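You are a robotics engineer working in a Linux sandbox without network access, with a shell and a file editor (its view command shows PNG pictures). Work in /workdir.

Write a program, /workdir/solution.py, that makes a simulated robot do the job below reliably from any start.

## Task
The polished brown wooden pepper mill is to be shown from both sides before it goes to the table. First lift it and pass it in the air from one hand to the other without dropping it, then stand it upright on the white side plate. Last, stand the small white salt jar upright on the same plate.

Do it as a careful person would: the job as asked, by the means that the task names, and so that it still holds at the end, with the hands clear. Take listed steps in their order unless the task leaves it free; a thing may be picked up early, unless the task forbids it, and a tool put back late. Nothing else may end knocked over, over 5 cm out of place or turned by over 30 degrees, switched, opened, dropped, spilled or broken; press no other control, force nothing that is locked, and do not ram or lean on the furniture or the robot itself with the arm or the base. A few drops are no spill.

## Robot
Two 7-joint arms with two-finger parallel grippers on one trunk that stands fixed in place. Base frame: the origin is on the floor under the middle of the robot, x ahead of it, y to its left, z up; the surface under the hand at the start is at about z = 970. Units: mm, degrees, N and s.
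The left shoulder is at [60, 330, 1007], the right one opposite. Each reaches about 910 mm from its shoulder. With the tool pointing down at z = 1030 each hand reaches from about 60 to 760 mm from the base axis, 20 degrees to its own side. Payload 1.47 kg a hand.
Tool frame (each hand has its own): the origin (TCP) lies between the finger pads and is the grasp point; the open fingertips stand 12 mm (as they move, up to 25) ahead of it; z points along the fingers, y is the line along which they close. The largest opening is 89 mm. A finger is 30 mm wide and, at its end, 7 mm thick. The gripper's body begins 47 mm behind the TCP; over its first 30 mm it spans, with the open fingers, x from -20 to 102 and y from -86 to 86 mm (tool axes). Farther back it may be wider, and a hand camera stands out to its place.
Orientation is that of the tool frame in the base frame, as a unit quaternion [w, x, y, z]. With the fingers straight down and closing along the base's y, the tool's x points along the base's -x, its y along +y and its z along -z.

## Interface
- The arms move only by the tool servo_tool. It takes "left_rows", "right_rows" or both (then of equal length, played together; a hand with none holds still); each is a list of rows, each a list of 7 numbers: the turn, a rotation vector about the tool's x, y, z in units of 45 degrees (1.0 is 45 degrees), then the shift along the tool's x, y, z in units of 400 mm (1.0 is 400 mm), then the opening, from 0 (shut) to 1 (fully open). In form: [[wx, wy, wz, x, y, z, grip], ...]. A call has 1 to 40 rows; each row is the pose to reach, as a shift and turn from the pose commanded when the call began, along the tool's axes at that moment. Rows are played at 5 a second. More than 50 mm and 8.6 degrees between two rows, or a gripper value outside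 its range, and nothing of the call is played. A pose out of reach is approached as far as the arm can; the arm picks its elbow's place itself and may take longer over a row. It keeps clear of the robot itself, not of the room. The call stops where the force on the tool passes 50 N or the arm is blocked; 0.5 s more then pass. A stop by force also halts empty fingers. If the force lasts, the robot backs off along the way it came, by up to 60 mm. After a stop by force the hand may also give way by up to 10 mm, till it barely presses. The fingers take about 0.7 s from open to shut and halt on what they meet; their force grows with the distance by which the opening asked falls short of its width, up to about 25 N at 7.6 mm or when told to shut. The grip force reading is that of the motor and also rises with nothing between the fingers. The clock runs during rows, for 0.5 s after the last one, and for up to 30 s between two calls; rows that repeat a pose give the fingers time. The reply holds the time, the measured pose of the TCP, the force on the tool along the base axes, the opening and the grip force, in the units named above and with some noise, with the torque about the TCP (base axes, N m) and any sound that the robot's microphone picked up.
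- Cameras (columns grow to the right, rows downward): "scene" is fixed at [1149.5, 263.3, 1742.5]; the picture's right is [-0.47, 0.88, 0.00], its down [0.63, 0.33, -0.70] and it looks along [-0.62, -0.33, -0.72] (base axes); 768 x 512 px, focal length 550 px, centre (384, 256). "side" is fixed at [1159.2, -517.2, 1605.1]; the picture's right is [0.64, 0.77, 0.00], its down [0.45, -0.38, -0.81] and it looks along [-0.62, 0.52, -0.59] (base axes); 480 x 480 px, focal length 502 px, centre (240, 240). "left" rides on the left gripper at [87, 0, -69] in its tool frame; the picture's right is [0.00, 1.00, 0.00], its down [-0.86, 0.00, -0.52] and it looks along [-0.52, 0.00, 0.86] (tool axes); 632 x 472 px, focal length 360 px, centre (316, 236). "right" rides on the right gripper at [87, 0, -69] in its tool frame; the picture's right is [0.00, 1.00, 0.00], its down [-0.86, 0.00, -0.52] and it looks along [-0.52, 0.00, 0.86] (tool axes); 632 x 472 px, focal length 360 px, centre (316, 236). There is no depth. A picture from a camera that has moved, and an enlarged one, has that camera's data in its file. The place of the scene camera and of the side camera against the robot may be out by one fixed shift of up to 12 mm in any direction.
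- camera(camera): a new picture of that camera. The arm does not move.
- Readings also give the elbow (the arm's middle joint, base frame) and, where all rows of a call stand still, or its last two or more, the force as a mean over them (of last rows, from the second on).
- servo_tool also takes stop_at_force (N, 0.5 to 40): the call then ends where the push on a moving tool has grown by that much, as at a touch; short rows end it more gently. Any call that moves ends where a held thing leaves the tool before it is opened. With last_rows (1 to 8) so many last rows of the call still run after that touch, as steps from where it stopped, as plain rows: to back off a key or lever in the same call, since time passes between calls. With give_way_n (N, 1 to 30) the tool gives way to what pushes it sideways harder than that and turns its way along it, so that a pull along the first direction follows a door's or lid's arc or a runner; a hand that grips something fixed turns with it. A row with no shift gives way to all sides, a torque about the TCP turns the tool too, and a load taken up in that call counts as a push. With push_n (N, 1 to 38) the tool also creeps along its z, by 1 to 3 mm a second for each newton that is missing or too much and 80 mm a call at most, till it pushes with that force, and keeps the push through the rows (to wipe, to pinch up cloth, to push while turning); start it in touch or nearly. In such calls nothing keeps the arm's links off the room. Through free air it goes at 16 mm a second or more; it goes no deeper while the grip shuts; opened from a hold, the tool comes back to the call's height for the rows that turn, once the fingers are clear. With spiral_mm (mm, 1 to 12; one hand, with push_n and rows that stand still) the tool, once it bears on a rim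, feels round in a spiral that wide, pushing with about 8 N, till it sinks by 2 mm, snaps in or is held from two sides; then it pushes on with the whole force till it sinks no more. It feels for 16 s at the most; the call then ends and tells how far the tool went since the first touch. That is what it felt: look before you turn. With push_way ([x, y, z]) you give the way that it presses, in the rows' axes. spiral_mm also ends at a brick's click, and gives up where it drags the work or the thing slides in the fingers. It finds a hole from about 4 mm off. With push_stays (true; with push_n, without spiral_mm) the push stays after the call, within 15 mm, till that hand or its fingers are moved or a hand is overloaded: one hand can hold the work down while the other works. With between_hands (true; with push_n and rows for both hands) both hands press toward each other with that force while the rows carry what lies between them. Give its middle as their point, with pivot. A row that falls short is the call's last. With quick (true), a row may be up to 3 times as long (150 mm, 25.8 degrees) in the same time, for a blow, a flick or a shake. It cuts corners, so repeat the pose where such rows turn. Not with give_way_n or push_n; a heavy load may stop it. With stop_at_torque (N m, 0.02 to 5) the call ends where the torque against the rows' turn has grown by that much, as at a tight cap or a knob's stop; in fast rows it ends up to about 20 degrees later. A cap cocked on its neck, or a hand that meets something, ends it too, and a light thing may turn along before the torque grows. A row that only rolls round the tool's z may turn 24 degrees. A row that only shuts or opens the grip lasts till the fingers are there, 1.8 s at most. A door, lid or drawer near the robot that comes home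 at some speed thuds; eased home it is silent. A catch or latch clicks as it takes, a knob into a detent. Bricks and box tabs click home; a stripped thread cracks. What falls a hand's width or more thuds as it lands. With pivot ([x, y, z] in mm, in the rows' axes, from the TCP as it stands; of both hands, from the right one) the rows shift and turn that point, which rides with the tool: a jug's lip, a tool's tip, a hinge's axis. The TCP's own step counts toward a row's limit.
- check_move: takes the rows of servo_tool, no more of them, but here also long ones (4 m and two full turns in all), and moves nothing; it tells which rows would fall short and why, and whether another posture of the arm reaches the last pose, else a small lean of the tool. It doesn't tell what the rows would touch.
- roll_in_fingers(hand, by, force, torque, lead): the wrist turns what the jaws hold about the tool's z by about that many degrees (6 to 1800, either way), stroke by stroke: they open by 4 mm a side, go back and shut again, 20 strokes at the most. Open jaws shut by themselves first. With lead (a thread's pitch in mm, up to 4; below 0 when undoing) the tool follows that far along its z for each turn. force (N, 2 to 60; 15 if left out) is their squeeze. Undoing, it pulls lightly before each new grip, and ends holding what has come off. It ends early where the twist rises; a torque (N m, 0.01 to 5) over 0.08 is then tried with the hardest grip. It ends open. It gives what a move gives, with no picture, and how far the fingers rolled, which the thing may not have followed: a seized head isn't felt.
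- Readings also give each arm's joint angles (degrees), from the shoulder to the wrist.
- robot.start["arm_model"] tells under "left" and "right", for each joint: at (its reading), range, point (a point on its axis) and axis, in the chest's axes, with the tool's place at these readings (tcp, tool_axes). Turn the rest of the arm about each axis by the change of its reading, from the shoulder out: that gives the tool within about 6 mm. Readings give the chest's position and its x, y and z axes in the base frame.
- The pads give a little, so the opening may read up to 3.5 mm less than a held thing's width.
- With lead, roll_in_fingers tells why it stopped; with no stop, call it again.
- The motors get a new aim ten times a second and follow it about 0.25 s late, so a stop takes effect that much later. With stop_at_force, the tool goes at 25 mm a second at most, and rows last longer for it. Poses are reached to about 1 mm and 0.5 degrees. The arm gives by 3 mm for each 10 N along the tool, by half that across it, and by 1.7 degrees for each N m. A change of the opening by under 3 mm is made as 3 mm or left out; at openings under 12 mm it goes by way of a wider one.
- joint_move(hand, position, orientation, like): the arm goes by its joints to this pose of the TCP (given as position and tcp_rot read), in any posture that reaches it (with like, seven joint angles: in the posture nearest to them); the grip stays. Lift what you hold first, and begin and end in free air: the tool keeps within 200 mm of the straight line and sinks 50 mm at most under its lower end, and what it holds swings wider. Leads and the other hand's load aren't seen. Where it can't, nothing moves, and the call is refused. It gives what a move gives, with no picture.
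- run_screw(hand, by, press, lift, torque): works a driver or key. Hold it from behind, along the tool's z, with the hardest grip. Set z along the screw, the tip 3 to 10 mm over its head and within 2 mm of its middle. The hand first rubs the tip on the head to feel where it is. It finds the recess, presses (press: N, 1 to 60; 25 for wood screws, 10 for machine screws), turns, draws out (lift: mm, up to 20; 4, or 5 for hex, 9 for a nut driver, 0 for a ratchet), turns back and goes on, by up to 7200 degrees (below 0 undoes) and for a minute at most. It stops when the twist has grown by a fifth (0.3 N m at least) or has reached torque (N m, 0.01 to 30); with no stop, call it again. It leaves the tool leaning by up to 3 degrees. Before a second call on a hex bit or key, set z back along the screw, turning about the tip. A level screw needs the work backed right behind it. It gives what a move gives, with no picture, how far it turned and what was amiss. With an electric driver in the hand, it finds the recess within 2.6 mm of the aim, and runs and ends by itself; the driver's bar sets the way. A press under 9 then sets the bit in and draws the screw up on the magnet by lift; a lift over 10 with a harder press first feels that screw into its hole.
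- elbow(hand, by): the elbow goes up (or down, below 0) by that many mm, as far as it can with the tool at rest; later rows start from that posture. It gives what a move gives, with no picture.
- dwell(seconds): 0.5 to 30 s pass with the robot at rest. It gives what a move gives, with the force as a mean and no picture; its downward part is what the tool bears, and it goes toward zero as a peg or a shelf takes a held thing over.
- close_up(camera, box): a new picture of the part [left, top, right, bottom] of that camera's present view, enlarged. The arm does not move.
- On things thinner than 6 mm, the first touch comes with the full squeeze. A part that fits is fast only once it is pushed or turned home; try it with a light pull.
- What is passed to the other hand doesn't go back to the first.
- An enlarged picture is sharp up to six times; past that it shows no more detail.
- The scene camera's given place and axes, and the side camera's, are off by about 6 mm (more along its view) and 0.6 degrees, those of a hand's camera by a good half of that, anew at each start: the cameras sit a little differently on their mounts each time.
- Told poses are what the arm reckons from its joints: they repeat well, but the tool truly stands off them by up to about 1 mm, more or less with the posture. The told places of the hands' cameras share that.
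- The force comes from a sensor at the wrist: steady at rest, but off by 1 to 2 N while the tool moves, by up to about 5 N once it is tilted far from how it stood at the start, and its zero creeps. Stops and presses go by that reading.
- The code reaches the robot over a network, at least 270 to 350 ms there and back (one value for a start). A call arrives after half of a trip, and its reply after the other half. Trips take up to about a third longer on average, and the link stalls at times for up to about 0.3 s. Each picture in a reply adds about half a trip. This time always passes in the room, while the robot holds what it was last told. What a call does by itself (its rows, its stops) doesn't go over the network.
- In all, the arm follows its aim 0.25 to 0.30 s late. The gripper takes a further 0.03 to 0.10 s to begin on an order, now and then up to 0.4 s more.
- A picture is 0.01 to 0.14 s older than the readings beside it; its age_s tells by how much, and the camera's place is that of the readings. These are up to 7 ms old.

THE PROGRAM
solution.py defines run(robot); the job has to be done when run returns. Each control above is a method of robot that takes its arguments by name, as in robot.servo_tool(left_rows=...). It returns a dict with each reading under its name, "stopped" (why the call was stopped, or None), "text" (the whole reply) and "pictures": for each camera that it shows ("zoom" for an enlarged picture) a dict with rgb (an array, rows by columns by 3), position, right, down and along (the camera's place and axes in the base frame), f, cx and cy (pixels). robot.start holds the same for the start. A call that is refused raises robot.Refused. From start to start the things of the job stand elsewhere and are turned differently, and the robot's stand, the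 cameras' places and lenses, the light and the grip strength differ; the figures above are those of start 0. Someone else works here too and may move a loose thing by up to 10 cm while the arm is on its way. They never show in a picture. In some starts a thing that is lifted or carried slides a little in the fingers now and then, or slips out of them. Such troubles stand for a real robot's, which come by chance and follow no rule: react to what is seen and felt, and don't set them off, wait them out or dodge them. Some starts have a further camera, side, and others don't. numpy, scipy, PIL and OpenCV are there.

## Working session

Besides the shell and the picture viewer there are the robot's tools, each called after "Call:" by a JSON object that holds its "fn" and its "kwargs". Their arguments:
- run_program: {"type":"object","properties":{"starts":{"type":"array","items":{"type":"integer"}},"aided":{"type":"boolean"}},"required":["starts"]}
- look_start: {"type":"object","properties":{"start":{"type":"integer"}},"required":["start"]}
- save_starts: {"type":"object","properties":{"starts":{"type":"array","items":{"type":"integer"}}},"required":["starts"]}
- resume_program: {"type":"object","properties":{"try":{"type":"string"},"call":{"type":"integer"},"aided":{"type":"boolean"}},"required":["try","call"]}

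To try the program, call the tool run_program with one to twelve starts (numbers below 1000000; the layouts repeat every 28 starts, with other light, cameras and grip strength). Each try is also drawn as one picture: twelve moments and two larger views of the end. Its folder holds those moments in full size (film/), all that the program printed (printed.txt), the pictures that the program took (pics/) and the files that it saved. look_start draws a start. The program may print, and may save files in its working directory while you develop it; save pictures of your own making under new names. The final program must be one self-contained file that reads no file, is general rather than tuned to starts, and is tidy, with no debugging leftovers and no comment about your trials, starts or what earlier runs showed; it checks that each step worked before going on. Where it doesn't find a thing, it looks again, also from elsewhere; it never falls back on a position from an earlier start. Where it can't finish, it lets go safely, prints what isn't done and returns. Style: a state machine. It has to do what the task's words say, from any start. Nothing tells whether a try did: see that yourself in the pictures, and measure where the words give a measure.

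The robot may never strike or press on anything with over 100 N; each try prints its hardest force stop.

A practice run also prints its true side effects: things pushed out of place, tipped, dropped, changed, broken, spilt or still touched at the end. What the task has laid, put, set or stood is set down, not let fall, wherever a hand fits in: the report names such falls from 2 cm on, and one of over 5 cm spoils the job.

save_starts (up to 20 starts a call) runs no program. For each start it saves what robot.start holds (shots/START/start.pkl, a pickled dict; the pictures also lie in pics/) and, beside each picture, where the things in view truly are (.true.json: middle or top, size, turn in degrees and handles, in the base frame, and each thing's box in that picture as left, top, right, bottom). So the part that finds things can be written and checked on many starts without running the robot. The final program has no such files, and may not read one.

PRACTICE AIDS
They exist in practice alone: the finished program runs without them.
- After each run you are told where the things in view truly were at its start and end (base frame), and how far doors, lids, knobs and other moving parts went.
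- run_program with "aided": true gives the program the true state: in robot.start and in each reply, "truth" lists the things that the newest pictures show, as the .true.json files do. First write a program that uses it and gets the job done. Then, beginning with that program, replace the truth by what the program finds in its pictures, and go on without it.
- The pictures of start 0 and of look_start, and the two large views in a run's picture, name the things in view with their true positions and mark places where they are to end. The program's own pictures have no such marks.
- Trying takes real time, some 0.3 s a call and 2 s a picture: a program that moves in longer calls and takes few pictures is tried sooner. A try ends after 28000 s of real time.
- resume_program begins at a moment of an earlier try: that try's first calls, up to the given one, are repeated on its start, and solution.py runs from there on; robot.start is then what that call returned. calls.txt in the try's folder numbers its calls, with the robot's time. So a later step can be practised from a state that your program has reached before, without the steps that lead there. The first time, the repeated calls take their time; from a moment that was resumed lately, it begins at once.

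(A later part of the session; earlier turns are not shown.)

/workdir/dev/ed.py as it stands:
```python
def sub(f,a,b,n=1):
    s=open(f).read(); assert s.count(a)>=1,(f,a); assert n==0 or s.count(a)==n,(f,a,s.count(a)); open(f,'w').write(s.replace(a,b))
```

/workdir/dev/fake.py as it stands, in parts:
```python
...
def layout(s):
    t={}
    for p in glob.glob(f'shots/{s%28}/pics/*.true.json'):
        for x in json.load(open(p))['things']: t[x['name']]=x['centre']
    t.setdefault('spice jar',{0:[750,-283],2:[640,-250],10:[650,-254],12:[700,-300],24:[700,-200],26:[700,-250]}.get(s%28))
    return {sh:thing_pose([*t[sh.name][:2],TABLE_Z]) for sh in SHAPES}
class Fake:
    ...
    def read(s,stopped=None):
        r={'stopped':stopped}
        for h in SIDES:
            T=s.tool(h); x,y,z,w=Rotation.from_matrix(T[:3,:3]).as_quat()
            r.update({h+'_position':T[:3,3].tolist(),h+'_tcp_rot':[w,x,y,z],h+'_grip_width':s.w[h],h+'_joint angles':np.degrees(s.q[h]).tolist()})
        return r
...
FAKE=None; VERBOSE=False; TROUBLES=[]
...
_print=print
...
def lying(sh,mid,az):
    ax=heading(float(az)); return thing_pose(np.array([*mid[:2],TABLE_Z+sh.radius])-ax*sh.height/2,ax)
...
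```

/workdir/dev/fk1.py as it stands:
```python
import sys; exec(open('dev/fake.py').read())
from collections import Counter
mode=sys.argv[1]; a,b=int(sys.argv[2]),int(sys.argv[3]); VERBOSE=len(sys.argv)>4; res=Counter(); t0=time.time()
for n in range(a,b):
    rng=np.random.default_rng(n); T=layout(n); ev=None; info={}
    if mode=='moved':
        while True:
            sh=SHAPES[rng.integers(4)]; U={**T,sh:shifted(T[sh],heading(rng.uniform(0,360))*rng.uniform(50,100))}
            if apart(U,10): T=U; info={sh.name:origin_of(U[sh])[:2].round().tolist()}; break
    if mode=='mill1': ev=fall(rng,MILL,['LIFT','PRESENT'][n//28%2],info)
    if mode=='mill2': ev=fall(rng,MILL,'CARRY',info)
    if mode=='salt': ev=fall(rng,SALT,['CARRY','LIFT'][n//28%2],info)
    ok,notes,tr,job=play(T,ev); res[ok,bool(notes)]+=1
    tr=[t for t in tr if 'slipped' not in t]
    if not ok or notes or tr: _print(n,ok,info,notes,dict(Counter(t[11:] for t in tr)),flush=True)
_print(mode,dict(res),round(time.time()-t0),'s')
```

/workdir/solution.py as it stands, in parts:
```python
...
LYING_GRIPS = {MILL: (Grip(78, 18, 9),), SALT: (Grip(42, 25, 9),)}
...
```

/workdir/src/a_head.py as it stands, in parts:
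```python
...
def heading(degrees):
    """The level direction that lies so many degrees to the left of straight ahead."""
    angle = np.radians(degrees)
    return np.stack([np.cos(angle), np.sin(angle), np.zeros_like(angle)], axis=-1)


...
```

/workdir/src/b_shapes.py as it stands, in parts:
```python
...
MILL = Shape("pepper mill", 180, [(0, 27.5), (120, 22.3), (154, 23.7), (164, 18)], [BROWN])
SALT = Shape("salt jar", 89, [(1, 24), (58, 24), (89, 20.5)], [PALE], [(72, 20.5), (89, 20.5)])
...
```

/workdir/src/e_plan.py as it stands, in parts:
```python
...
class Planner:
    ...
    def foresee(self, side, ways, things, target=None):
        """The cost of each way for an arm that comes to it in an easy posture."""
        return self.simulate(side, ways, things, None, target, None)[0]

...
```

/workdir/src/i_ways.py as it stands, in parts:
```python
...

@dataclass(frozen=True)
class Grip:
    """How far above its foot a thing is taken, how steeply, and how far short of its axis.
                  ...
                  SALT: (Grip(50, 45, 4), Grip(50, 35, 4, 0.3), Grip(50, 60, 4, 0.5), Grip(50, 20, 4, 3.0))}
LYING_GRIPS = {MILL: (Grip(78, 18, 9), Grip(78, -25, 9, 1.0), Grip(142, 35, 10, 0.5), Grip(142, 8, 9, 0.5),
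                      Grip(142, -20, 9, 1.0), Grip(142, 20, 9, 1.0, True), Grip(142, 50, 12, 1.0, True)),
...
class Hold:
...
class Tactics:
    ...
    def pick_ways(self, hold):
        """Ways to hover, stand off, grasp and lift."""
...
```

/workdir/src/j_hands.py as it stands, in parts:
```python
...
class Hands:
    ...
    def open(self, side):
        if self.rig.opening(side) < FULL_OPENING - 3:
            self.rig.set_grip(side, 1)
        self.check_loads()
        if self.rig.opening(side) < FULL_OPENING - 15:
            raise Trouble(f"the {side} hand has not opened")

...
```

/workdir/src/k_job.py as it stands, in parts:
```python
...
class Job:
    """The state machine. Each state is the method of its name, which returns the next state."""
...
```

```bash
cd /workdir && for n in 2 21; do python dev/fk1.py salt $n $((n+1)) v | cut -c1-220 | sed -n 15,24p; done; cat > /tmp/d.py <<'E'
exec(open('dev/fake.py').read())
np.set_printoptions(linewidth=220,precision=1,suppress=True)
T=layout(22); FAKE=Fake(T); job=Job(FAKE); tac=job.tactics; pl=tac.planner; arm=job.rig.arms['right']
AZ=np.arange(-180,180,20); _print(' '*30,AZ)
for D in (400,500,600,680,740):
  _print('dist',D)
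  for g in LYING_GRIPS[SALT]+(Grip(46,15,9),Grip(46,30,9,0,True),Grip(46,60,12,0,True)):
    row=[]
    for az in AZ:
        job.scene.places={SALT:lying(SALT,arm.shoulder+D*heading(25),25+az)}
        row.append(pl.foresee('right',tac.pick_ways(Hold(SALT,'right',g)),job.scene.places,SALT).min())
    _print(f'{g.pitch:4} {g.flipped!s:6}',np.array(row))
E
python /tmp/d.py
```

```text
== LIFT ('salt jar', 'right', Grip(height=50, pitch=35, short=4, cost=0.3, flipped=False)) {'left': [-11, -57, -10, 121, 39, 70, -47], 'right': [21, -14, 2, 137, 70, 50, -107]}
== CARRY ('salt jar', 'right', Grip(height=50, pitch=35, short=4, cost=0.3, flipped=False)) {'left': [-11, -57, -10, 121, 39, 70, -47], 'right': [19, -20, 1, 124, 58, 61, -87]}
Trouble in CARRY: the salt jar has slipped out of the fingers
== RECOVER ('salt jar', 'right', Grip(height=50, pitch=35, short=4, cost=0.3, flipped=False)) {'left': [-11, -57, -10, 121, 39, 70, -47], 'right': [14, -12, -1, 117, 57, 50, -81]}
== SURVEY ('salt jar', 'right', Grip(height=50, pitch=35, short=4, cost=0.3, flipped=False)) {'left': [-11, -57, -10, 121, 39, 70, -47], 'right': [10, -19, -6, 114, 51, 63, -77]}
== CHOOSE ('salt jar', 'right', Grip(height=50, pitch=35, short=4, cost=0.3, flipped=False)) {'left': [-11, -57, -10, 121, 39, 70, -47], 'right': [-10, -57, -10, 121, 38, 69, -47]}
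== APPROACH ('salt jar', 'right', Grip(height=46, pitch=8, short=9, cost=1.0, flipped=False)) {'left': [-11, -57, -10, 121, 39, 70, -47], 'right': [-10, -57, -10, 121, 38, 69, -47]}
== GRASP ('salt jar', 'right', Grip(height=46, pitch=8, short=9, cost=1.0, flipped=False)) {'left': [-11, -57, -10, 121, 39, 70, -47], 'right': [0, 7, 9, 89, 7, 85, 81]}
== LIFT ('salt jar', 'right', Grip(height=46, pitch=8, short=9, cost=1.0, flipped=False)) {'left': [-11, -57, -10, 121, 39, 70, -47], 'right': [1, 7, 10, 103, 7, 71, 80]}
== CARRY ('salt jar', 'right', Grip(height=46, pitch=8, short=9, cost=1.0, flipped=False)) {'left': [-11, -57, -10, 121, 39, 70, -47], 'right': [1, 6, 10, 94, 7, 81, 82]}
== LIFT ('salt jar', 'left', Grip(height=50, pitch=35, short=4, cost=0.3, flipped=False)) {'left': [58, -56, -54, 154, 13, 48, -80], 'right': [-15, -56, -9, 120, 42, 72, -50]}
== CARRY ('salt jar', 'left', Grip(height=50, pitch=35, short=4, cost=0.3, flipped=False)) {'left': [59, -56, -42, 136, 15, 62, -67], 'right': [-15, -56, -9, 120, 42, 72, -50]}
Trouble in CARRY: the salt jar has slipped out of the fingers
== RECOVER ('salt jar', 'left', Grip(height=50, pitch=35, short=4, cost=0.3, flipped=False)) {'left': [58, 8, -26, 104, 20, 15, -19], 'right': [-15, -56, -9, 120, 42, 72, -50]}
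== SURVEY ('salt jar', 'left', Grip(height=50, pitch=35, short=4, cost=0.3, flipped=False)) {'left': [60, -8, -26, 111, -1, 22, -4], 'right': [-15, -56, -9, 120, 42, 72, -50]}
== CHOOSE ('salt jar', 'left', Grip(height=50, pitch=35, short=4, cost=0.3, flipped=False)) {'left': [34, -68, -18, 123, -5, 58, -14], 'right': [-15, -56, -9, 120, 42, 72, -50]}
== APPROACH ('salt jar', 'left', Grip(height=46, pitch=8, short=9, cost=1.0, flipped=False)) {'left': [34, -68, -18, 123, -5, 58, -14], 'right': [-15, -56, -9, 120, 42, 72, -50]}
== GRASP ('salt jar', 'left', Grip(height=46, pitch=8, short=9, cost=1.0, flipped=False)) {'left': [22, 26, -2, 65, 14, 84, 57], 'right': [-15, -56, -9, 120, 42, 72, -50]}
== LIFT ('salt jar', 'left', Grip(height=46, pitch=8, short=9, cost=1.0, flipped=False)) {'left': [24, 26, -1, 78, 14, 70, 56], 'right': [-15, -56, -9, 120, 42, 72, -50]}
== CARRY ('salt jar', 'left', Grip(height=46, pitch=8, short=9, cost=1.0, flipped=False)) {'left': [23, 27, -1, 67, 13, 80, 58], 'right': [-15, -56, -9, 120, 42, 72, -50]}
                               [-180 -160 -140 -120 -100  -80  -60  -40  -20    0   20   40   60   80  100  120  140  160]
dist 400
  25 False  [6.1 2.5 2.3 2.3 2.2 2.2 2.2 2.2 2.3 2.3 2.3 2.2 2.2 2.2 2.2 2.3 2.3 2.5]
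  40 False  [inf 3.2 3.  2.9 2.8 2.8 2.8 2.9 3.1 3.3 3.1 2.9 2.8 2.8 2.8 2.9 3.  3.2]
   8 False  [5.3 2.3 1.8 1.8 1.8 1.8 1.8 1.8 1.8 1.8 1.8 1.8 1.8 1.8 1.8 1.8 1.8 2.3]
  50 True   [4.2 3.7 3.1 2.8 2.8 2.8 2.9 3.4 inf inf inf 3.4 2.9 2.8 2.8 2.8 3.1 3.7]
  15 False  [5.5 2.3 2.  1.9 1.9 1.9 1.9 1.9 1.9 1.9 1.9 1.9 1.9 1.9 1.9 1.9 2.  2.3]
  30 True   [2.6 2.6 2.5 2.4 2.4 2.4 2.5 2.7 3.6 inf 3.6 2.7 2.5 2.4 2.4 2.4 2.5 2.6]
  60 True   [inf 5.4 3.6 3.3 3.2 3.2 3.3 5.5 inf inf inf 5.5 3.3 3.2 3.2 3.3 3.6 5.4]
dist 500
  25 False  [inf 2.4 2.2 2.2 2.2 2.3 2.3 2.7 4.9 inf 4.9 2.7 2.3 2.3 2.2 2.2 2.2 2.4]
  40 False  [inf 2.9 2.9 2.8 2.8 2.9 3.4 inf inf inf inf inf 3.4 2.9 2.8 2.8 2.9 2.9]
   8 False  [5.5 2.3 1.8 1.8 1.8 1.8 1.8 1.8 1.8 1.8 1.8 1.8 1.8 1.8 1.8 1.8 1.8 2.3]
  50 True   [3.1 3.2 2.9 2.8 2.8 2.9 inf inf inf inf inf inf inf 2.9 2.8 2.8 2.9 3.2]
  15 False  [5.6 2.3 1.9 1.9 1.9 1.9 2.  2.  2.1 2.1 2.1 2.  2.  1.9 1.9 1.9 1.9 2.3]
  30 True   [2.4 2.4 2.4 2.4 2.4 2.5 2.6 inf inf inf inf inf 2.6 2.5 2.4 2.4 2.4 2.4]
  60 True   [4.1 4.3 3.4 3.2 3.2 3.3 inf inf inf inf inf inf inf 3.3 3.2 3.2 3.4 4.3]
dist 600
  25 False  [inf 2.5 2.2 2.2 2.3 3.3 4.9 inf inf inf inf inf 4.9 3.3 2.3 2.2 2.2 2.5]
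  40 False  [inf 2.9 2.8 2.9 2.9 inf inf inf inf inf inf inf inf inf 2.9 2.9 2.8 2.9]
   8 False  [inf 2.3 1.9 1.8 1.9 2.1 2.7 3.6 4.3 inf 4.3 3.6 2.7 2.1 1.9 1.8 1.9 2.3]
  50 True   [2.8 3.  2.8 2.8 2.9 inf inf inf inf inf inf inf inf inf 2.9 2.8 2.8 3. ]
  15 False  [inf 2.4 2.  2.  2.  2.4 3.8 5.1 inf inf inf 5.1 3.8 2.4 2.  2.  2.  2.4]
  30 True   [2.4 2.4 2.4 2.4 2.5 5.  inf inf inf inf inf inf inf 5.  2.5 2.4 2.4 2.4]
  60 True   [3.2 4.8 3.3 3.3 3.3 inf inf inf inf inf inf inf inf inf 3.3 3.3 3.3 4.8]
dist 680
  25 False  [inf 2.5 2.3 2.4 4.4 inf inf inf inf inf inf inf inf inf 4.4 2.4 2.3 2.5]
  40 False  [inf 2.9 2.8 2.9 inf inf inf inf inf inf inf inf inf inf inf 2.9 2.8 2.9]
   8 False  [inf 3.2 3.6 3.5 3.6 3.8 inf inf inf inf inf inf inf 3.8 3.6 3.5 3.6 3.2]
  50 True   [2.7 2.8 2.8 2.9 4.7 inf inf inf inf inf inf inf inf inf 4.7 2.9 2.8 2.8]
  15 False  [inf 2.5 2.2 3.  3.9 4.5 inf inf inf inf inf inf inf 4.5 3.9 3.  2.2 2.5]
  30 True   [2.4 2.4 2.4 2.5 inf inf inf inf inf inf inf inf inf inf inf 2.5 2.4 2.4]
  60 True   [3.1 3.4 3.3 3.3 4.3 inf inf inf inf inf inf inf inf inf 4.3 3.3 3.3 3.4]
dist 740
  25 False  [inf 2.9 3.4 4.7 inf inf inf inf inf inf inf inf inf inf inf 4.7 3.4 2.9]
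  40 False  [inf 2.9 2.9 3.8 inf inf inf inf inf inf inf inf inf inf inf 3.8 2.9 2.9]
   8 False  [inf inf inf inf inf inf inf inf inf inf inf inf inf inf inf inf inf inf]
  50 True   [2.7 2.8 2.8 3.1 inf inf inf inf inf inf inf inf inf inf inf 3.1 2.8 2.8]
  15 False  [inf 5.9 4.7 7.4 inf inf inf inf inf inf inf inf inf inf inf 7.5 4.7 5.9]
  30 True   [2.4 2.4 2.7 inf inf inf inf inf inf inf inf inf inf inf inf inf 2.7 2.4]
  60 True   [3.  3.3 3.3 3.4 inf inf inf inf inf inf inf inf inf inf inf 3.4 3.3 3.3]
```

```bash
cd /workdir && python - <<'E'
import sys; sys.path.insert(0,'dev')
from ed import sub
s=open('src/i_ways.py').read()
a=s.index('LYING_GRIPS = '); b=s.index('@dataclass(frozen=True)\nclass Hold')
s=s[:a]+'''LYING_GRIPS = {MILL: (Grip(78, 18, 9), Grip(142, 35, 10, 0.5), Grip(142, 8, 9, 0.5), Grip(142, -12, 9, 1.0),
                      Grip(142, 35, 10, 1.0, flipped=True)),
               SALT: (Grip(46, 16, 9), Grip(44, 32, 10), Grip(46, 45, 11, 1.0, flipped=True))}


'''+s[b:]
open('src/i_ways.py','w').write(s)
E
(python dev/fk1.py mill2 0 28;python dev/fk1.py mill1 28 50) > /tmp/a.txt 2>&1 & (python dev/fk1.py salt 0 56 > /tmp/b.txt 2>&1); wait; cat /tmp/a.txt /tmp/b.txt
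```

```text
Still running in the background as job /tmp/bash_jobs.1000/c09b08c89737 (pid 4558).
```

```bash
cd /workdir && cat /tmp/a.txt | tail -60; echo ------; cat /tmp/b.txt | tail -70; cat /tmp/bash_jobs.1000/c09b08c89737/stdout | tail -20
```

```text
10 False {'mid': [664.0, -107.0], 'az': -77} [] {'APPROACH: the left arm finds no clear way': 12}
13 False {'mid': [766.0, 254.0], 'az': 65} [] {'APPROACH: the right arm finds no clear way': 12}
14 False {'mid': [759.0, -149.0], 'az': -50} [] {'APPROACH: the left arm finds no clear way': 12}
15 False {'mid': [530.0, -21.0], 'az': -80} [] {'APPROACH: the right arm finds no clear way': 12}
17 False {'mid': [884.0, -116.0], 'az': -47} [] {'APPROACH: the left arm finds no clear way': 12}
21 False {'mid': [851.0, -93.0], 'az': 11} [] {'APPROACH: the left arm finds no clear way': 12}
22 False {'mid': [631.0, -87.0], 'az': -108} [] {'APPROACH: the right arm finds no clear way': 12}
23 False {'mid': [565.0, -176.0], 'az': -135} [] {'APPROACH: the left arm finds no clear way': 12}
24 True {'mid': [686.0, -1.0], 'az': -34} [] {'CARRY: the right arm finds no clear way': 2}
mill2 {(True, False): 20, (False, False): 8} 394 s
30 False {'mid': [594.0, -297.0], 'az': -26} [] {'APPROACH: the left arm finds no clear way': 12}
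mill1 {(True, False): 21, (False, False): 1} 201 s
------
6 True {'mid': [593.0, 183.0], 'az': -56} ['GRASP:hits side plate'] {}
14 False {'mid': [707.0, 108.0], 'az': 93} [] {'APPROACH: the left arm finds no clear way': 12}
22 False {'mid': [635.0, -87.0], 'az': -108} [] {'APPROACH: the left arm finds no clear way': 12}
26 False {'mid': [620.0, 239.0], 'az': -96} ['RECOVER:short'] {'APPROACH: the left arm finds no clear way': 12}
35 False {'mid': [667.0, 183.0], 'az': -15} [] {'APPROACH: the left arm finds no clear way': 12}
48 False {'mid': [672.0, 232.0], 'az': 34} [] {'APPROACH: the left arm finds no clear way': 12}
51 False {'mid': [485.0, -95.0], 'az': -69} [] {'APPROACH: the left arm finds no clear way': 12}
54 False {'mid': [673.0, -38.0], 'az': 7} [] {'APPROACH: the left arm finds no clear way': 12}
salt {(True, False): 48, (True, True): 1, (False, False): 6, (False, True): 1} 494 s
13 False {'mid': [766.0, 254.0], 'az': 65} [] {'APPROACH: the right arm finds no clear way': 12}
14 False {'mid': [759.0, -149.0], 'az': -50} [] {'APPROACH: the left arm finds no clear way': 12}
15 False {'mid': [530.0, -21.0], 'az': -80} [] {'APPROACH: the right arm finds no clear way': 12}
17 False {'mid': [884.0, -116.0], 'az': -47} [] {'APPROACH: the left arm finds no clear way': 12}
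21 False {'mid': [851.0, -93.0], 'az': 11} [] {'APPROACH: the left arm finds no clear way': 12}
22 False {'mid': [631.0, -87.0], 'az': -108} [] {'APPROACH: the right arm finds no clear way': 12}
23 False {'mid': [565.0, -176.0], 'az': -135} [] {'APPROACH: the left arm finds no clear way': 12}
24 True {'mid': [686.0, -1.0], 'az': -34} [] {'CARRY: the right arm finds no clear way': 2}
mill2 {(True, False): 20, (False, False): 8} 394 s
30 False {'mid': [594.0, -297.0], 'az': -26} [] {'APPROACH: the left arm finds no clear way': 12}
mill1 {(True, False): 21, (False, False): 1} 201 s
6 True {'mid': [593.0, 183.0], 'az': -56} ['GRASP:hits side plate'] {}
14 False {'mid': [707.0, 108.0], 'az': 93} [] {'APPROACH: the left arm finds no clear way': 12}
22 False {'mid': [635.0, -87.0], 'az': -108} [] {'APPROACH: the left arm finds no clear way': 12}
26 False {'mid': [620.0, 239.0], 'az': -96} ['RECOVER:short'] {'APPROACH: the left arm finds no clear way': 12}
35 False {'mid': [667.0, 183.0], 'az': -15} [] {'APPROACH: the left arm finds no clear way': 12}
48 False {'mid': [672.0, 232.0], 'az': 34} [] {'APPROACH: the left arm finds no clear way': 12}
51 False {'mid': [485.0, -95.0], 'az': -69} [] {'APPROACH: the left arm finds no clear way': 12}
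54 False {'mid': [673.0, -38.0], 'az': 7} [] {'APPROACH: the left arm finds no clear way': 12}
salt {(True, False): 48, (True, True): 1, (False, False): 6, (False, True): 1} 494 s
```

```bash
cd /workdir && wc -l src/* && cat src/a_head.py src/c_arm.py src/b_shapes.py src/d_rig.py
```

```text
  148 src/a_head.py
   93 src/b_shapes.py
  118 src/c_arm.py
   73 src/d_rig.py
  125 src/e_plan.py
   89 src/f_view.py
   79 src/g_find.py
  131 src/h_scene.py
  193 src/i_ways.py
  107 src/j_hands.py
  248 src/k_job.py
 1404 total
"""Pass the pepper mill from one hand to the other, then stand it and the salt jar on the side plate.

Lengths are in mm and poses are 4 x 4 matrices in the base frame. The things are solids of
revolution: the pose of one has its origin in the middle of its foot and its z along its axis.
"""

import copy
from contextlib import suppress
from dataclasses import dataclass
from enum import Enum, auto
from itertools import product

import cv2
import numpy as np
from scipy.ndimage import grey_dilation
from scipy.spatial.distance import cdist
from scipy.spatial.transform import Rotation

SIDES = ("left", "right")
OTHER = {"left": "right", "right": "left"}
UP = np.array([0.0, 0.0, 1.0])

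TABLE_Z = 970.0
FULL_OPENING = 89.0
WORK_MIDDLE = np.array([550.0, 0.0, TABLE_Z])
WORK_REACH = (440, 560, 0)


# ---------------------------------------------------------------------------------------------
# Geometry
# ---------------------------------------------------------------------------------------------

def unit(vector):
    vector = np.asarray(vector, float)
    return vector / np.maximum(np.linalg.norm(vector, axis=-1, keepdims=True), 1e-9)


def heading(degrees):
    """The level direction that lies so many degrees to the left of straight ahead."""
    angle = np.radians(degrees)
    return np.stack([np.cos(angle), np.sin(angle), np.zeros_like(angle)], axis=-1)


def bearing(vector):
    return np.degrees(np.arctan2(vector[..., 1], vector[..., 0]))


def angle_between(a, b):
    return np.degrees(np.arccos(np.clip(np.sum(unit(a) * unit(b), axis=-1), -1, 1)))


def make_pose(origin, z, x):
    """The pose with this origin and z axis whose x axis lies as near to x as it can."""
    origin, z, x = np.broadcast_arrays(np.asarray(origin, float), unit(z), np.asarray(x, float))
    y = unit(np.cross(z, x))
    pose = np.zeros(origin.shape[:-1] + (4, 4))
    pose[..., :3, :] = np.stack([np.cross(y, z), y, z, origin], axis=-1)
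    pose[..., 3, 3] = 1
    return pose


def thing_pose(foot, axis=UP):
    return make_pose(foot, axis, np.where(np.abs(unit(axis)[..., :1]) < 0.9, [1, 0, 0], UP))


def origin_of(pose):
    return pose[..., :3, 3]


def axis_of(pose):
    return pose[..., :3, 2]


def lean(pose):
    return angle_between(axis_of(pose), UP)


def is_upright(pose):
    return lean(pose) < 20


def level_distance(a, b):
    return np.linalg.norm((a - b)[..., :2], axis=-1)


def shifted(pose, shift):
    change = np.zeros(np.shape(shift)[:-1] + (4, 4))
    change[..., :3, 3] = shift
    return pose + change


def raised(pose, height):
    return shifted(pose, np.multiply.outer(height, UP))


def at_least(pose, level):
    return raised(pose, np.maximum(level - origin_of(pose)[..., 2], 0))


def backed(pose, distance):
    return shifted(pose, -distance * axis_of(pose))


def turned(pose, pivot, degrees):
    """The pose turned about a point by rotation vectors in the base frame."""
    turns = Rotation.from_rotvec(degrees, degrees=True).as_matrix()
    moved = turns @ shifted(pose, -pivot)[:3]
    return make_pose(moved[..., 3] + pivot, moved[..., 2], moved[..., 0])


def transform(pose, points):
    return points @ np.swapaxes(pose[..., :3, :3], -1, -2) + origin_of(pose)[..., None, :]


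def turn_between(a, b):
    """The rotation vector, in the axes of pose a, that turns it into pose b."""
    relative = np.swapaxes(a[..., :3, :3], -1, -2) @ b[..., :3, :3]
    return Rotation.from_matrix(relative.reshape(-1, 3, 3)).as_rotvec().reshape(relative.shape[:-1])


def blend(a, b, share):
    """The poses that lie this share of the straight way from a to b."""
    share = np.asarray(share)[..., None]
    turn = turn_between(a, b) * share
    pose = np.zeros(turn.shape[:-1] + (4, 4))
    partial = Rotation.from_rotvec(turn.reshape(-1, 3)).as_matrix().reshape(turn.shape + (3,))
    pose[..., :3, :3] = a[..., :3, :3] @ partial
    pose[..., :3, 3] = origin_of(a) + (origin_of(b) - origin_of(a)) * share
    pose[..., 3, 3] = 1
    return pose


def tool_pose(point, direction, pitch, up=UP):
    """The tool at a point, camera uppermost, aimed along a direction and pitched down from it."""
    pitch = np.radians(pitch)[..., None]
    return make_pose(point, np.cos(pitch) * direction - np.sin(pitch) * up,
                     np.sin(pitch) * direction + np.cos(pitch) * up)


def weighted_mean(values, weights):
    return np.sum(values * weights, axis=-1) / (np.sum(weights, axis=-1) + 1e-6)


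def combinations(*choices):
    """Every combination of the choices, as one array for each of them."""
    return [grid.ravel() for grid in np.meshgrid(*choices, indexing="ij")]


# ---------------------------------------------------------------------------------------------
# The arms
# ---------------------------------------------------------------------------------------------

def beads(*strings):
    """Spheres along strings given as (one end, other end, its radius, the other's, count)."""
    centres = [np.linspace(a, b, count, axis=-2) for a, b, _, _, count in strings]
    radii = [np.linspace(ra, rb, count) for _, _, ra, rb, count in strings]
    return np.concatenate(centres, axis=-2), np.concatenate(radii)


def hand_spheres(opening):
    """The gripper with its camera as spheres in the tool frame."""
    pad = opening / 2 + 6
    knuckle = opening / 2 + 26
    ahead = np.sqrt(55 ** 2 - (knuckle - 35) ** 2) - 42
    strings = [((0, 0, -255), (0, 0, -140), 43, 39, 5),
               ((42, 0, -119), (76, 0, -97), 9, 9, 3),
               ((94, 0, -81), (94, 0, -81), 20, 20, 1),
               ((-41, 0, -117), (-41, 0, -99), 21, 21, 2)]
    for s in (-1, 1):
        strings += [((0, s * 42, -165), (0, s * 18, -125), 14, 34, 2),
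                    ((0, s * 24, -100), (0, s * 32, -66), 30, 23, 3),
                    ((0, s * 10, -67), (0, s * 10, -67), 23, 23, 1),
                    ((0, s * 52, -88), (0, s * (knuckle + 5), ahead - 68), 11, 13, 3),
                    ((0, s * (knuckle - 2), ahead - 52), (0, s * (pad + 1), ahead - 36), 12, 13, 3)]
        strings += [((x, s * pad, ahead - 22), (x, s * pad, ahead + 6), 7, 7, 4) for x in (-9, 0, 9)]
    return beads(*strings)


class Arm:
    """Kinematics and bulk of one arm. Joint angles are in radians, with any leading axes."""

    REACH_SCALE = 300.0

    def __init__(self, start, side):
        model = start["arm_model"][side]
        chest = np.array(start["chest position"], float)
        self.mirror = 1 if side == "right" else -1
        self.reference = np.radians(model["at"])
        self.low, self.high = np.radians(model["range"]).T
        self.points = chest + model["point"]
        self.axes = unit(model["axis"])
        self.cross = np.array([np.cross(np.eye(3), axis) for axis in self.axes])
        self.tool = make_pose(chest + model["tcp"], model["tool_axes"][2], model["tool_axes"][0])
        self.shoulder = self.points[1]

    def forward(self, joints):
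        """The tool's pose, and a point on each joint's axis with that axis."""
        turns = (joints - self.reference)[..., None, None]
        steps = np.eye(3) + np.sin(turns) * self.cross + (1 - np.cos(turns)) * (self.cross @ self.cross)
        link = np.broadcast_to(np.eye(4), joints.shape[:-1] + (4, 4)).copy()
        points, axes = [], []
        for k in range(7):
            points.append(link[..., :3, :3] @ self.points[k] + origin_of(link))
            axes.append(link[..., :3, :3] @ self.axes[k])
            link[..., :3, :3] = link[..., :3, :3] @ steps[..., k, :, :]
            link[..., :3, 3] = points[-1] - link[..., :3, :3] @ self.points[k]
        return link @ self.tool, np.stack(points, axis=-2), np.stack(axes, axis=-2)

    def step(self, joints, goal, wish=0.0):
        """The least change of the joints, beside the one wished for, that leads toward a pose."""
        tool, points, axes = self.forward(joints)
        lever = (origin_of(tool)[..., None, :] - points) / self.REACH_SCALE
        effect = np.concatenate([np.cross(axes, lever), axes], axis=-1)
        twist = np.cross(tool[..., :3, :3], goal[..., :3, :3], axis=-2).sum(axis=-1) / 2
        error = np.concatenate([(origin_of(goal) - origin_of(tool)) / self.REACH_SCALE, twist], axis=-1)
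        error -= (np.broadcast_to(wish, joints.shape)[..., None, :] @ effect)[..., 0, :]
        damped = np.swapaxes(effect, -1, -2) @ effect + 1e-3 * np.eye(6)
        change = wish + (effect @ np.linalg.solve(damped, error[..., None]))[..., 0]
        change /= np.maximum(1, np.abs(change).max(axis=-1, keepdims=True) / 0.4)
        return np.clip(joints + change, self.low, self.high)

    def follow(self, joints, paths):
        """The joint angles that the arm takes along paths of its tool."""
        joints = np.broadcast_to(joints, paths.shape[:-3] + (7,))
        course = []
        for k in range(paths.shape[-3]):
            for _ in range(3):
                joints = self.step(joints, paths[..., k, :, :])
            course.append(joints)
        return np.stack(course, axis=-2)

    def posture(self, goals):
        """Joint angles for these poses with the elbow up and the arm as untwisted as may be."""
        joints = np.tile(np.radians([0.0, -10, 0, 100, 0, 40, 0]), (len(goals), 1))
        joints[:, 0] = self.mirror * np.radians(bearing(origin_of(backed(goals, 200)) - self.shoulder))
        tool, _, axes = self.forward(joints)
        turn = Rotation.from_matrix(goals[:, :3, :3] @ np.swapaxes(tool[:, :3, :3], 1, 2)).as_quat()
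        turn *= np.where(turn[:, 3:] < 0, -1, 1)
        joints[:, 6] = 2 * np.arctan2(np.sum(turn[:, :3] * axes[:, 6], axis=1), turn[:, 3])
        for k in range(30):
            joints = self.step(joints, goals, -joints * [0, 0, 0.3, 0, 0.1, 0, 0] * (k < 24))
        return joints

    def miss(self, joints, goals):
        """By how much the tool misses these poses, in mm."""
        off = self.forward(joints)[0] - goals
        return np.linalg.norm(origin_of(off), axis=-1) + 200 * np.linalg.norm(off[..., :3, :3], axis=(-1, -2))

    def spheres(self, joints, opening):
        """Centres and radii of spheres that fill the arm from the shoulder out, and the gripper."""
        tool, points, axes = self.forward(joints)
        shoulder, upper, elbow, wrist, flange = (points[..., k, :] for k in (1, 2, 3, 5, 6))
        at_shoulder, at_elbow, forearm, at_wrist = (self.mirror * axes[..., k, :] for k in (1, 3, 4, 5))
        knee = shoulder + 0.35 * (upper - shoulder)
        links, radii = beads(
            (shoulder + 70 * at_shoulder, knee + 55 * at_shoulder, 50, 48, 2),
            (knee, upper, 48, 48, 5),
            (elbow + 10 * at_elbow, elbow - 65 * at_elbow, 48, 48, 3),
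            (wrist - 262 * forearm - 20 * at_elbow, wrist - 142 * forearm, 46, 45, 4),
            (wrist - 122 * forearm - 25 * at_wrist, wrist - 52 * at_wrist, 40, 42, 4),
            (wrist + 12 * at_wrist, flange - 105 * axis_of(tool), 45, 44, 3),
            (wrist - 15 * at_wrist, flange - 45 * axis_of(tool), 43, 40, 3))
        hand, hand_radii = hand_spheres(opening)
        return np.concatenate([links, transform(tool, hand)], axis=-2), np.concatenate([radii, hand_radii])


# ---------------------------------------------------------------------------------------------
# The things
# ---------------------------------------------------------------------------------------------

# A colour is a range each of brightness, redness and yellowness. All three are logarithms taken
# against the table's wood in the same camera, which cancels that camera's gain and colour cast.
BROWN = ((-1.7, -0.45), (0.08, 0.35), (-0.3, 0.4))
CHINA = ((0.2, 1.2), (-0.35, -0.12), (-0.6, -0.22))
PALE = ((-0.5, 1.0), (-0.3, -0.07), (-0.55, -0.18))
YELLOW = ((-1.0, 0.6), (-0.1, 0.3), (0.55, 2.5))
RED = ((-1.5, 0.2), (0.45, 1.5), (-0.3, 0.6))
COLOUR_SLACK = np.float32([0.35, 0.1, 0.12])


class Shape:
    """A solid of revolution: its radius at several heights, its colours and the seams round it."""

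    OUTLINE_STEP = 14.0

    def __init__(self, name, height, profile, colours, seams=()):
        self.name = name
        self.height = height
        self.heights, self.radii = np.array(profile, float).T
        self.radius = self.radii.max()
        self.colours = np.float32(colours)
        self.seams = [heading(np.linspace(-60, 60, 7)) * radius + UP * level for level, radius in seams]
        levels = np.linspace(self.heights[0], self.heights[-1], 8)
        self.probes = 0.3 * self.width_at(levels)[:, None] * heading(135 * np.arange(8)) + np.outer(levels, UP)
        self.slopes = np.concatenate([[1e3], np.diff(self.radii) / np.diff(self.heights), [-1e3]])
        # An outline runs round part of a ring, up to the next ring, round part of that, and so on.
        lengths = np.insert(2.5 * self.radii, np.arange(1, len(profile)), np.diff(self.heights))
        pieces = np.ceil(lengths / self.OUTLINE_STEP).astype(int)
        places = np.concatenate([[0], np.cumsum(np.repeat(1 / pieces, pieces))])
        self.subdivision = np.maximum(0, 1 - np.abs(places - np.arange(2 * len(profile))[:, None]))

    def width_at(self, height):
        return 2 * np.interp(height, self.heights, self.radii)

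    def middle(self, pose):
        return origin_of(pose) + axis_of(pose) * self.height / 2

    def gap(self, pose, centres, radii):
        """The distance from spheres to the cylinder that encloses the thing."""
        offset = centres - self.middle(pose)
        along = offset @ axis_of(pose)
        across = np.sqrt(np.maximum(np.sum(offset ** 2, axis=-1) - along ** 2, 0))
        return np.hypot(np.maximum(across - self.radius, 0), np.maximum(np.abs(along) - self.height / 2, 0)) - radii

    def spheres(self, pose):
        inset = 0.6 * self.radius
        centres, radii = beads(((0, 0, inset), (0, 0, self.height - inset), self.radius, self.radius, 6))
        return transform(pose, centres), radii

    def lines(self, poses, eye):
        """For each pose, points along the outline that an eye sees and along each seam."""
        poses = make_pose(origin_of(poses), axis_of(poses), eye - origin_of(poses))
        away, _, above = np.einsum("nij,ni->jn", poses[:, :3, :3], eye - origin_of(poses))[..., None]
        ring = np.minimum(np.arange(len(self.slopes)), len(self.radii) - 1)
        grazing = (self.radii[ring] + self.slopes * (above - self.heights[ring])) / np.maximum(away, 1e-3)
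        angles = np.repeat(np.arccos(np.clip(grazing, -1, 1)), 2, axis=1)[:, 1:-1] @ self.subdivision
        radii, heights = np.repeat([self.radii, self.heights], 2, axis=1) @ self.subdivision
        half = np.stack(np.broadcast_arrays(radii * np.cos(angles), radii * np.sin(angles), heights), axis=-1)
        outline = np.concatenate([half, half[:, -2::-1] * [1, -1, 1]], axis=1)
        return [transform(poses, line) for line in [outline] + self.seams]

    def likeness(self, colours):
        """From 0 to 1, how well colours match one of the thing's own."""
        colours = colours[..., None, :]
        excess = (colours - np.clip(colours, self.colours[..., 0], self.colours[..., 1])) / COLOUR_SLACK
        return np.exp(-np.sum(excess ** 2, axis=-1).min(axis=-1))


class Dish(Shape):
    """A shape that is hollow on top, with a flat floor."""

    FLOOR_HEIGHT, FLOOR_RADIUS = 6.0, 65.0

    def top_at(self, away):
        return np.interp(away, [self.FLOOR_RADIUS, self.radius], [self.FLOOR_HEIGHT, self.height])

    def gap(self, pose, centres, radii):
        away = level_distance(centres, origin_of(pose))
        above = centres[..., 2] - origin_of(pose)[2] - self.top_at(away + radii / 2)
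        return np.hypot(np.maximum(away - self.radius, 0), np.maximum(above, 0)) - radii


MILL = Shape("pepper mill", 180, [(0, 27.5), (120, 22.3), (154, 23.7), (164, 18)], [BROWN])
SALT = Shape("salt jar", 89, [(1, 24), (58, 24), (89, 20.5)], [PALE], [(72, 20.5), (89, 20.5)])
SPICE = Shape("spice jar", 103, [(1, 21.5), (74, 21), (103, 19.5)], [YELLOW, RED], [(84, 19.5), (103, 19.5)])
PLATE = Dish("side plate", 20, [(17, 100), (19.5, 100)], [CHINA])
SHAPES = (PLATE, MILL, SPICE, SALT)


# ---------------------------------------------------------------------------------------------
# The controls
# ---------------------------------------------------------------------------------------------

class Rig:
    """The robot's controls in terms of poses, with the latest readings."""

    def __init__(self, robot):
        self.robot = robot
        self.readings = dict(robot.start)
        self.arms = {side: Arm(robot.start, side) for side in SIDES}
        self.grip = {side: 1.0 for side in SIDES}
        self.cameras = sorted(robot.start["pictures"], key=lambda name: name in SIDES)

    def tool(self, side):
        w, x, y, z = self.readings[f"{side}_tcp_rot"]
        axes = Rotation.from_quat([x, y, z, w]).as_matrix()
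        return make_pose(self.readings[f"{side}_position"], axes[:, 2], axes[:, 0])

    def level(self, side):
        return self.readings[f"{side}_position"][2]

    def joints(self, side):
        return np.radians(self.readings[f"{side}_joint angles"])

    def opening(self, side):
        return float(np.clip(self.readings[f"{side}_grip_width"], 0, FULL_OPENING))

    def spheres(self, side):
        return self.arms[side].spheres(self.joints(side), self.opening(side))

    def pictures(self):
        pictures = {}
        for camera in self.cameras:
            self.readings.update(self.robot.camera(camera=camera))
            pictures[camera] = self.readings["pictures"][camera]
        return pictures

    def play(self, side, rows, **options):
        """Plays rows and tells why they were stopped, if they were."""
        reply = self.robot.servo_tool(**{f"{side}_rows": rows}, **options)
        self.readings.update(reply)
        return reply["stopped"]

    def set_grip(self, side, grip):
        self.grip[side] = float(grip)
        return self.play(side, [[0, 0, 0, 0, 0, 0, self.grip[side]]] * 3)

    def wait(self, seconds):
        self.readings.update(self.robot.dwell(seconds=seconds))

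    def move(self, side, path, stride, **options):
        """Moves through poses, by at most stride mm a row, easing in and out."""
        path = np.concatenate([self.tool(side)[None], np.reshape(path, (-1, 4, 4))])
        shifts = np.linalg.norm(np.diff(origin_of(path), axis=0), axis=1)
        turns = np.degrees(np.linalg.norm(turn_between(path[:-1], path[1:]), axis=1))
        marks = np.concatenate([[0], np.cumsum(np.maximum(shifts / stride, turns / 7.5) + 1e-6)])
        count = int(np.ceil(marks[-1])) + 2
        paces = np.minimum(np.minimum(np.arange(count), np.arange(count)[::-1]) + 1, 3)
        places = np.interp(np.cumsum(paces) / paces.sum() * marks[-1], marks, np.arange(len(path)))
        legs = np.minimum(places.astype(int), len(path) - 2)
        poses = blend(path[legs], path[legs + 1], places - legs)
        for part in np.array_split(poses, -(-count // 40)):
            tool = self.tool(side)
            rows = np.column_stack([np.degrees(turn_between(tool, part)) / 45,
                                    (origin_of(part) - origin_of(tool)) @ tool[:3, :3] / 400,
                                    np.full(len(part), self.grip[side])])
            stopped = self.play(side, rows.tolist(), **options)
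            if stopped:
                return stopped
        return None
```

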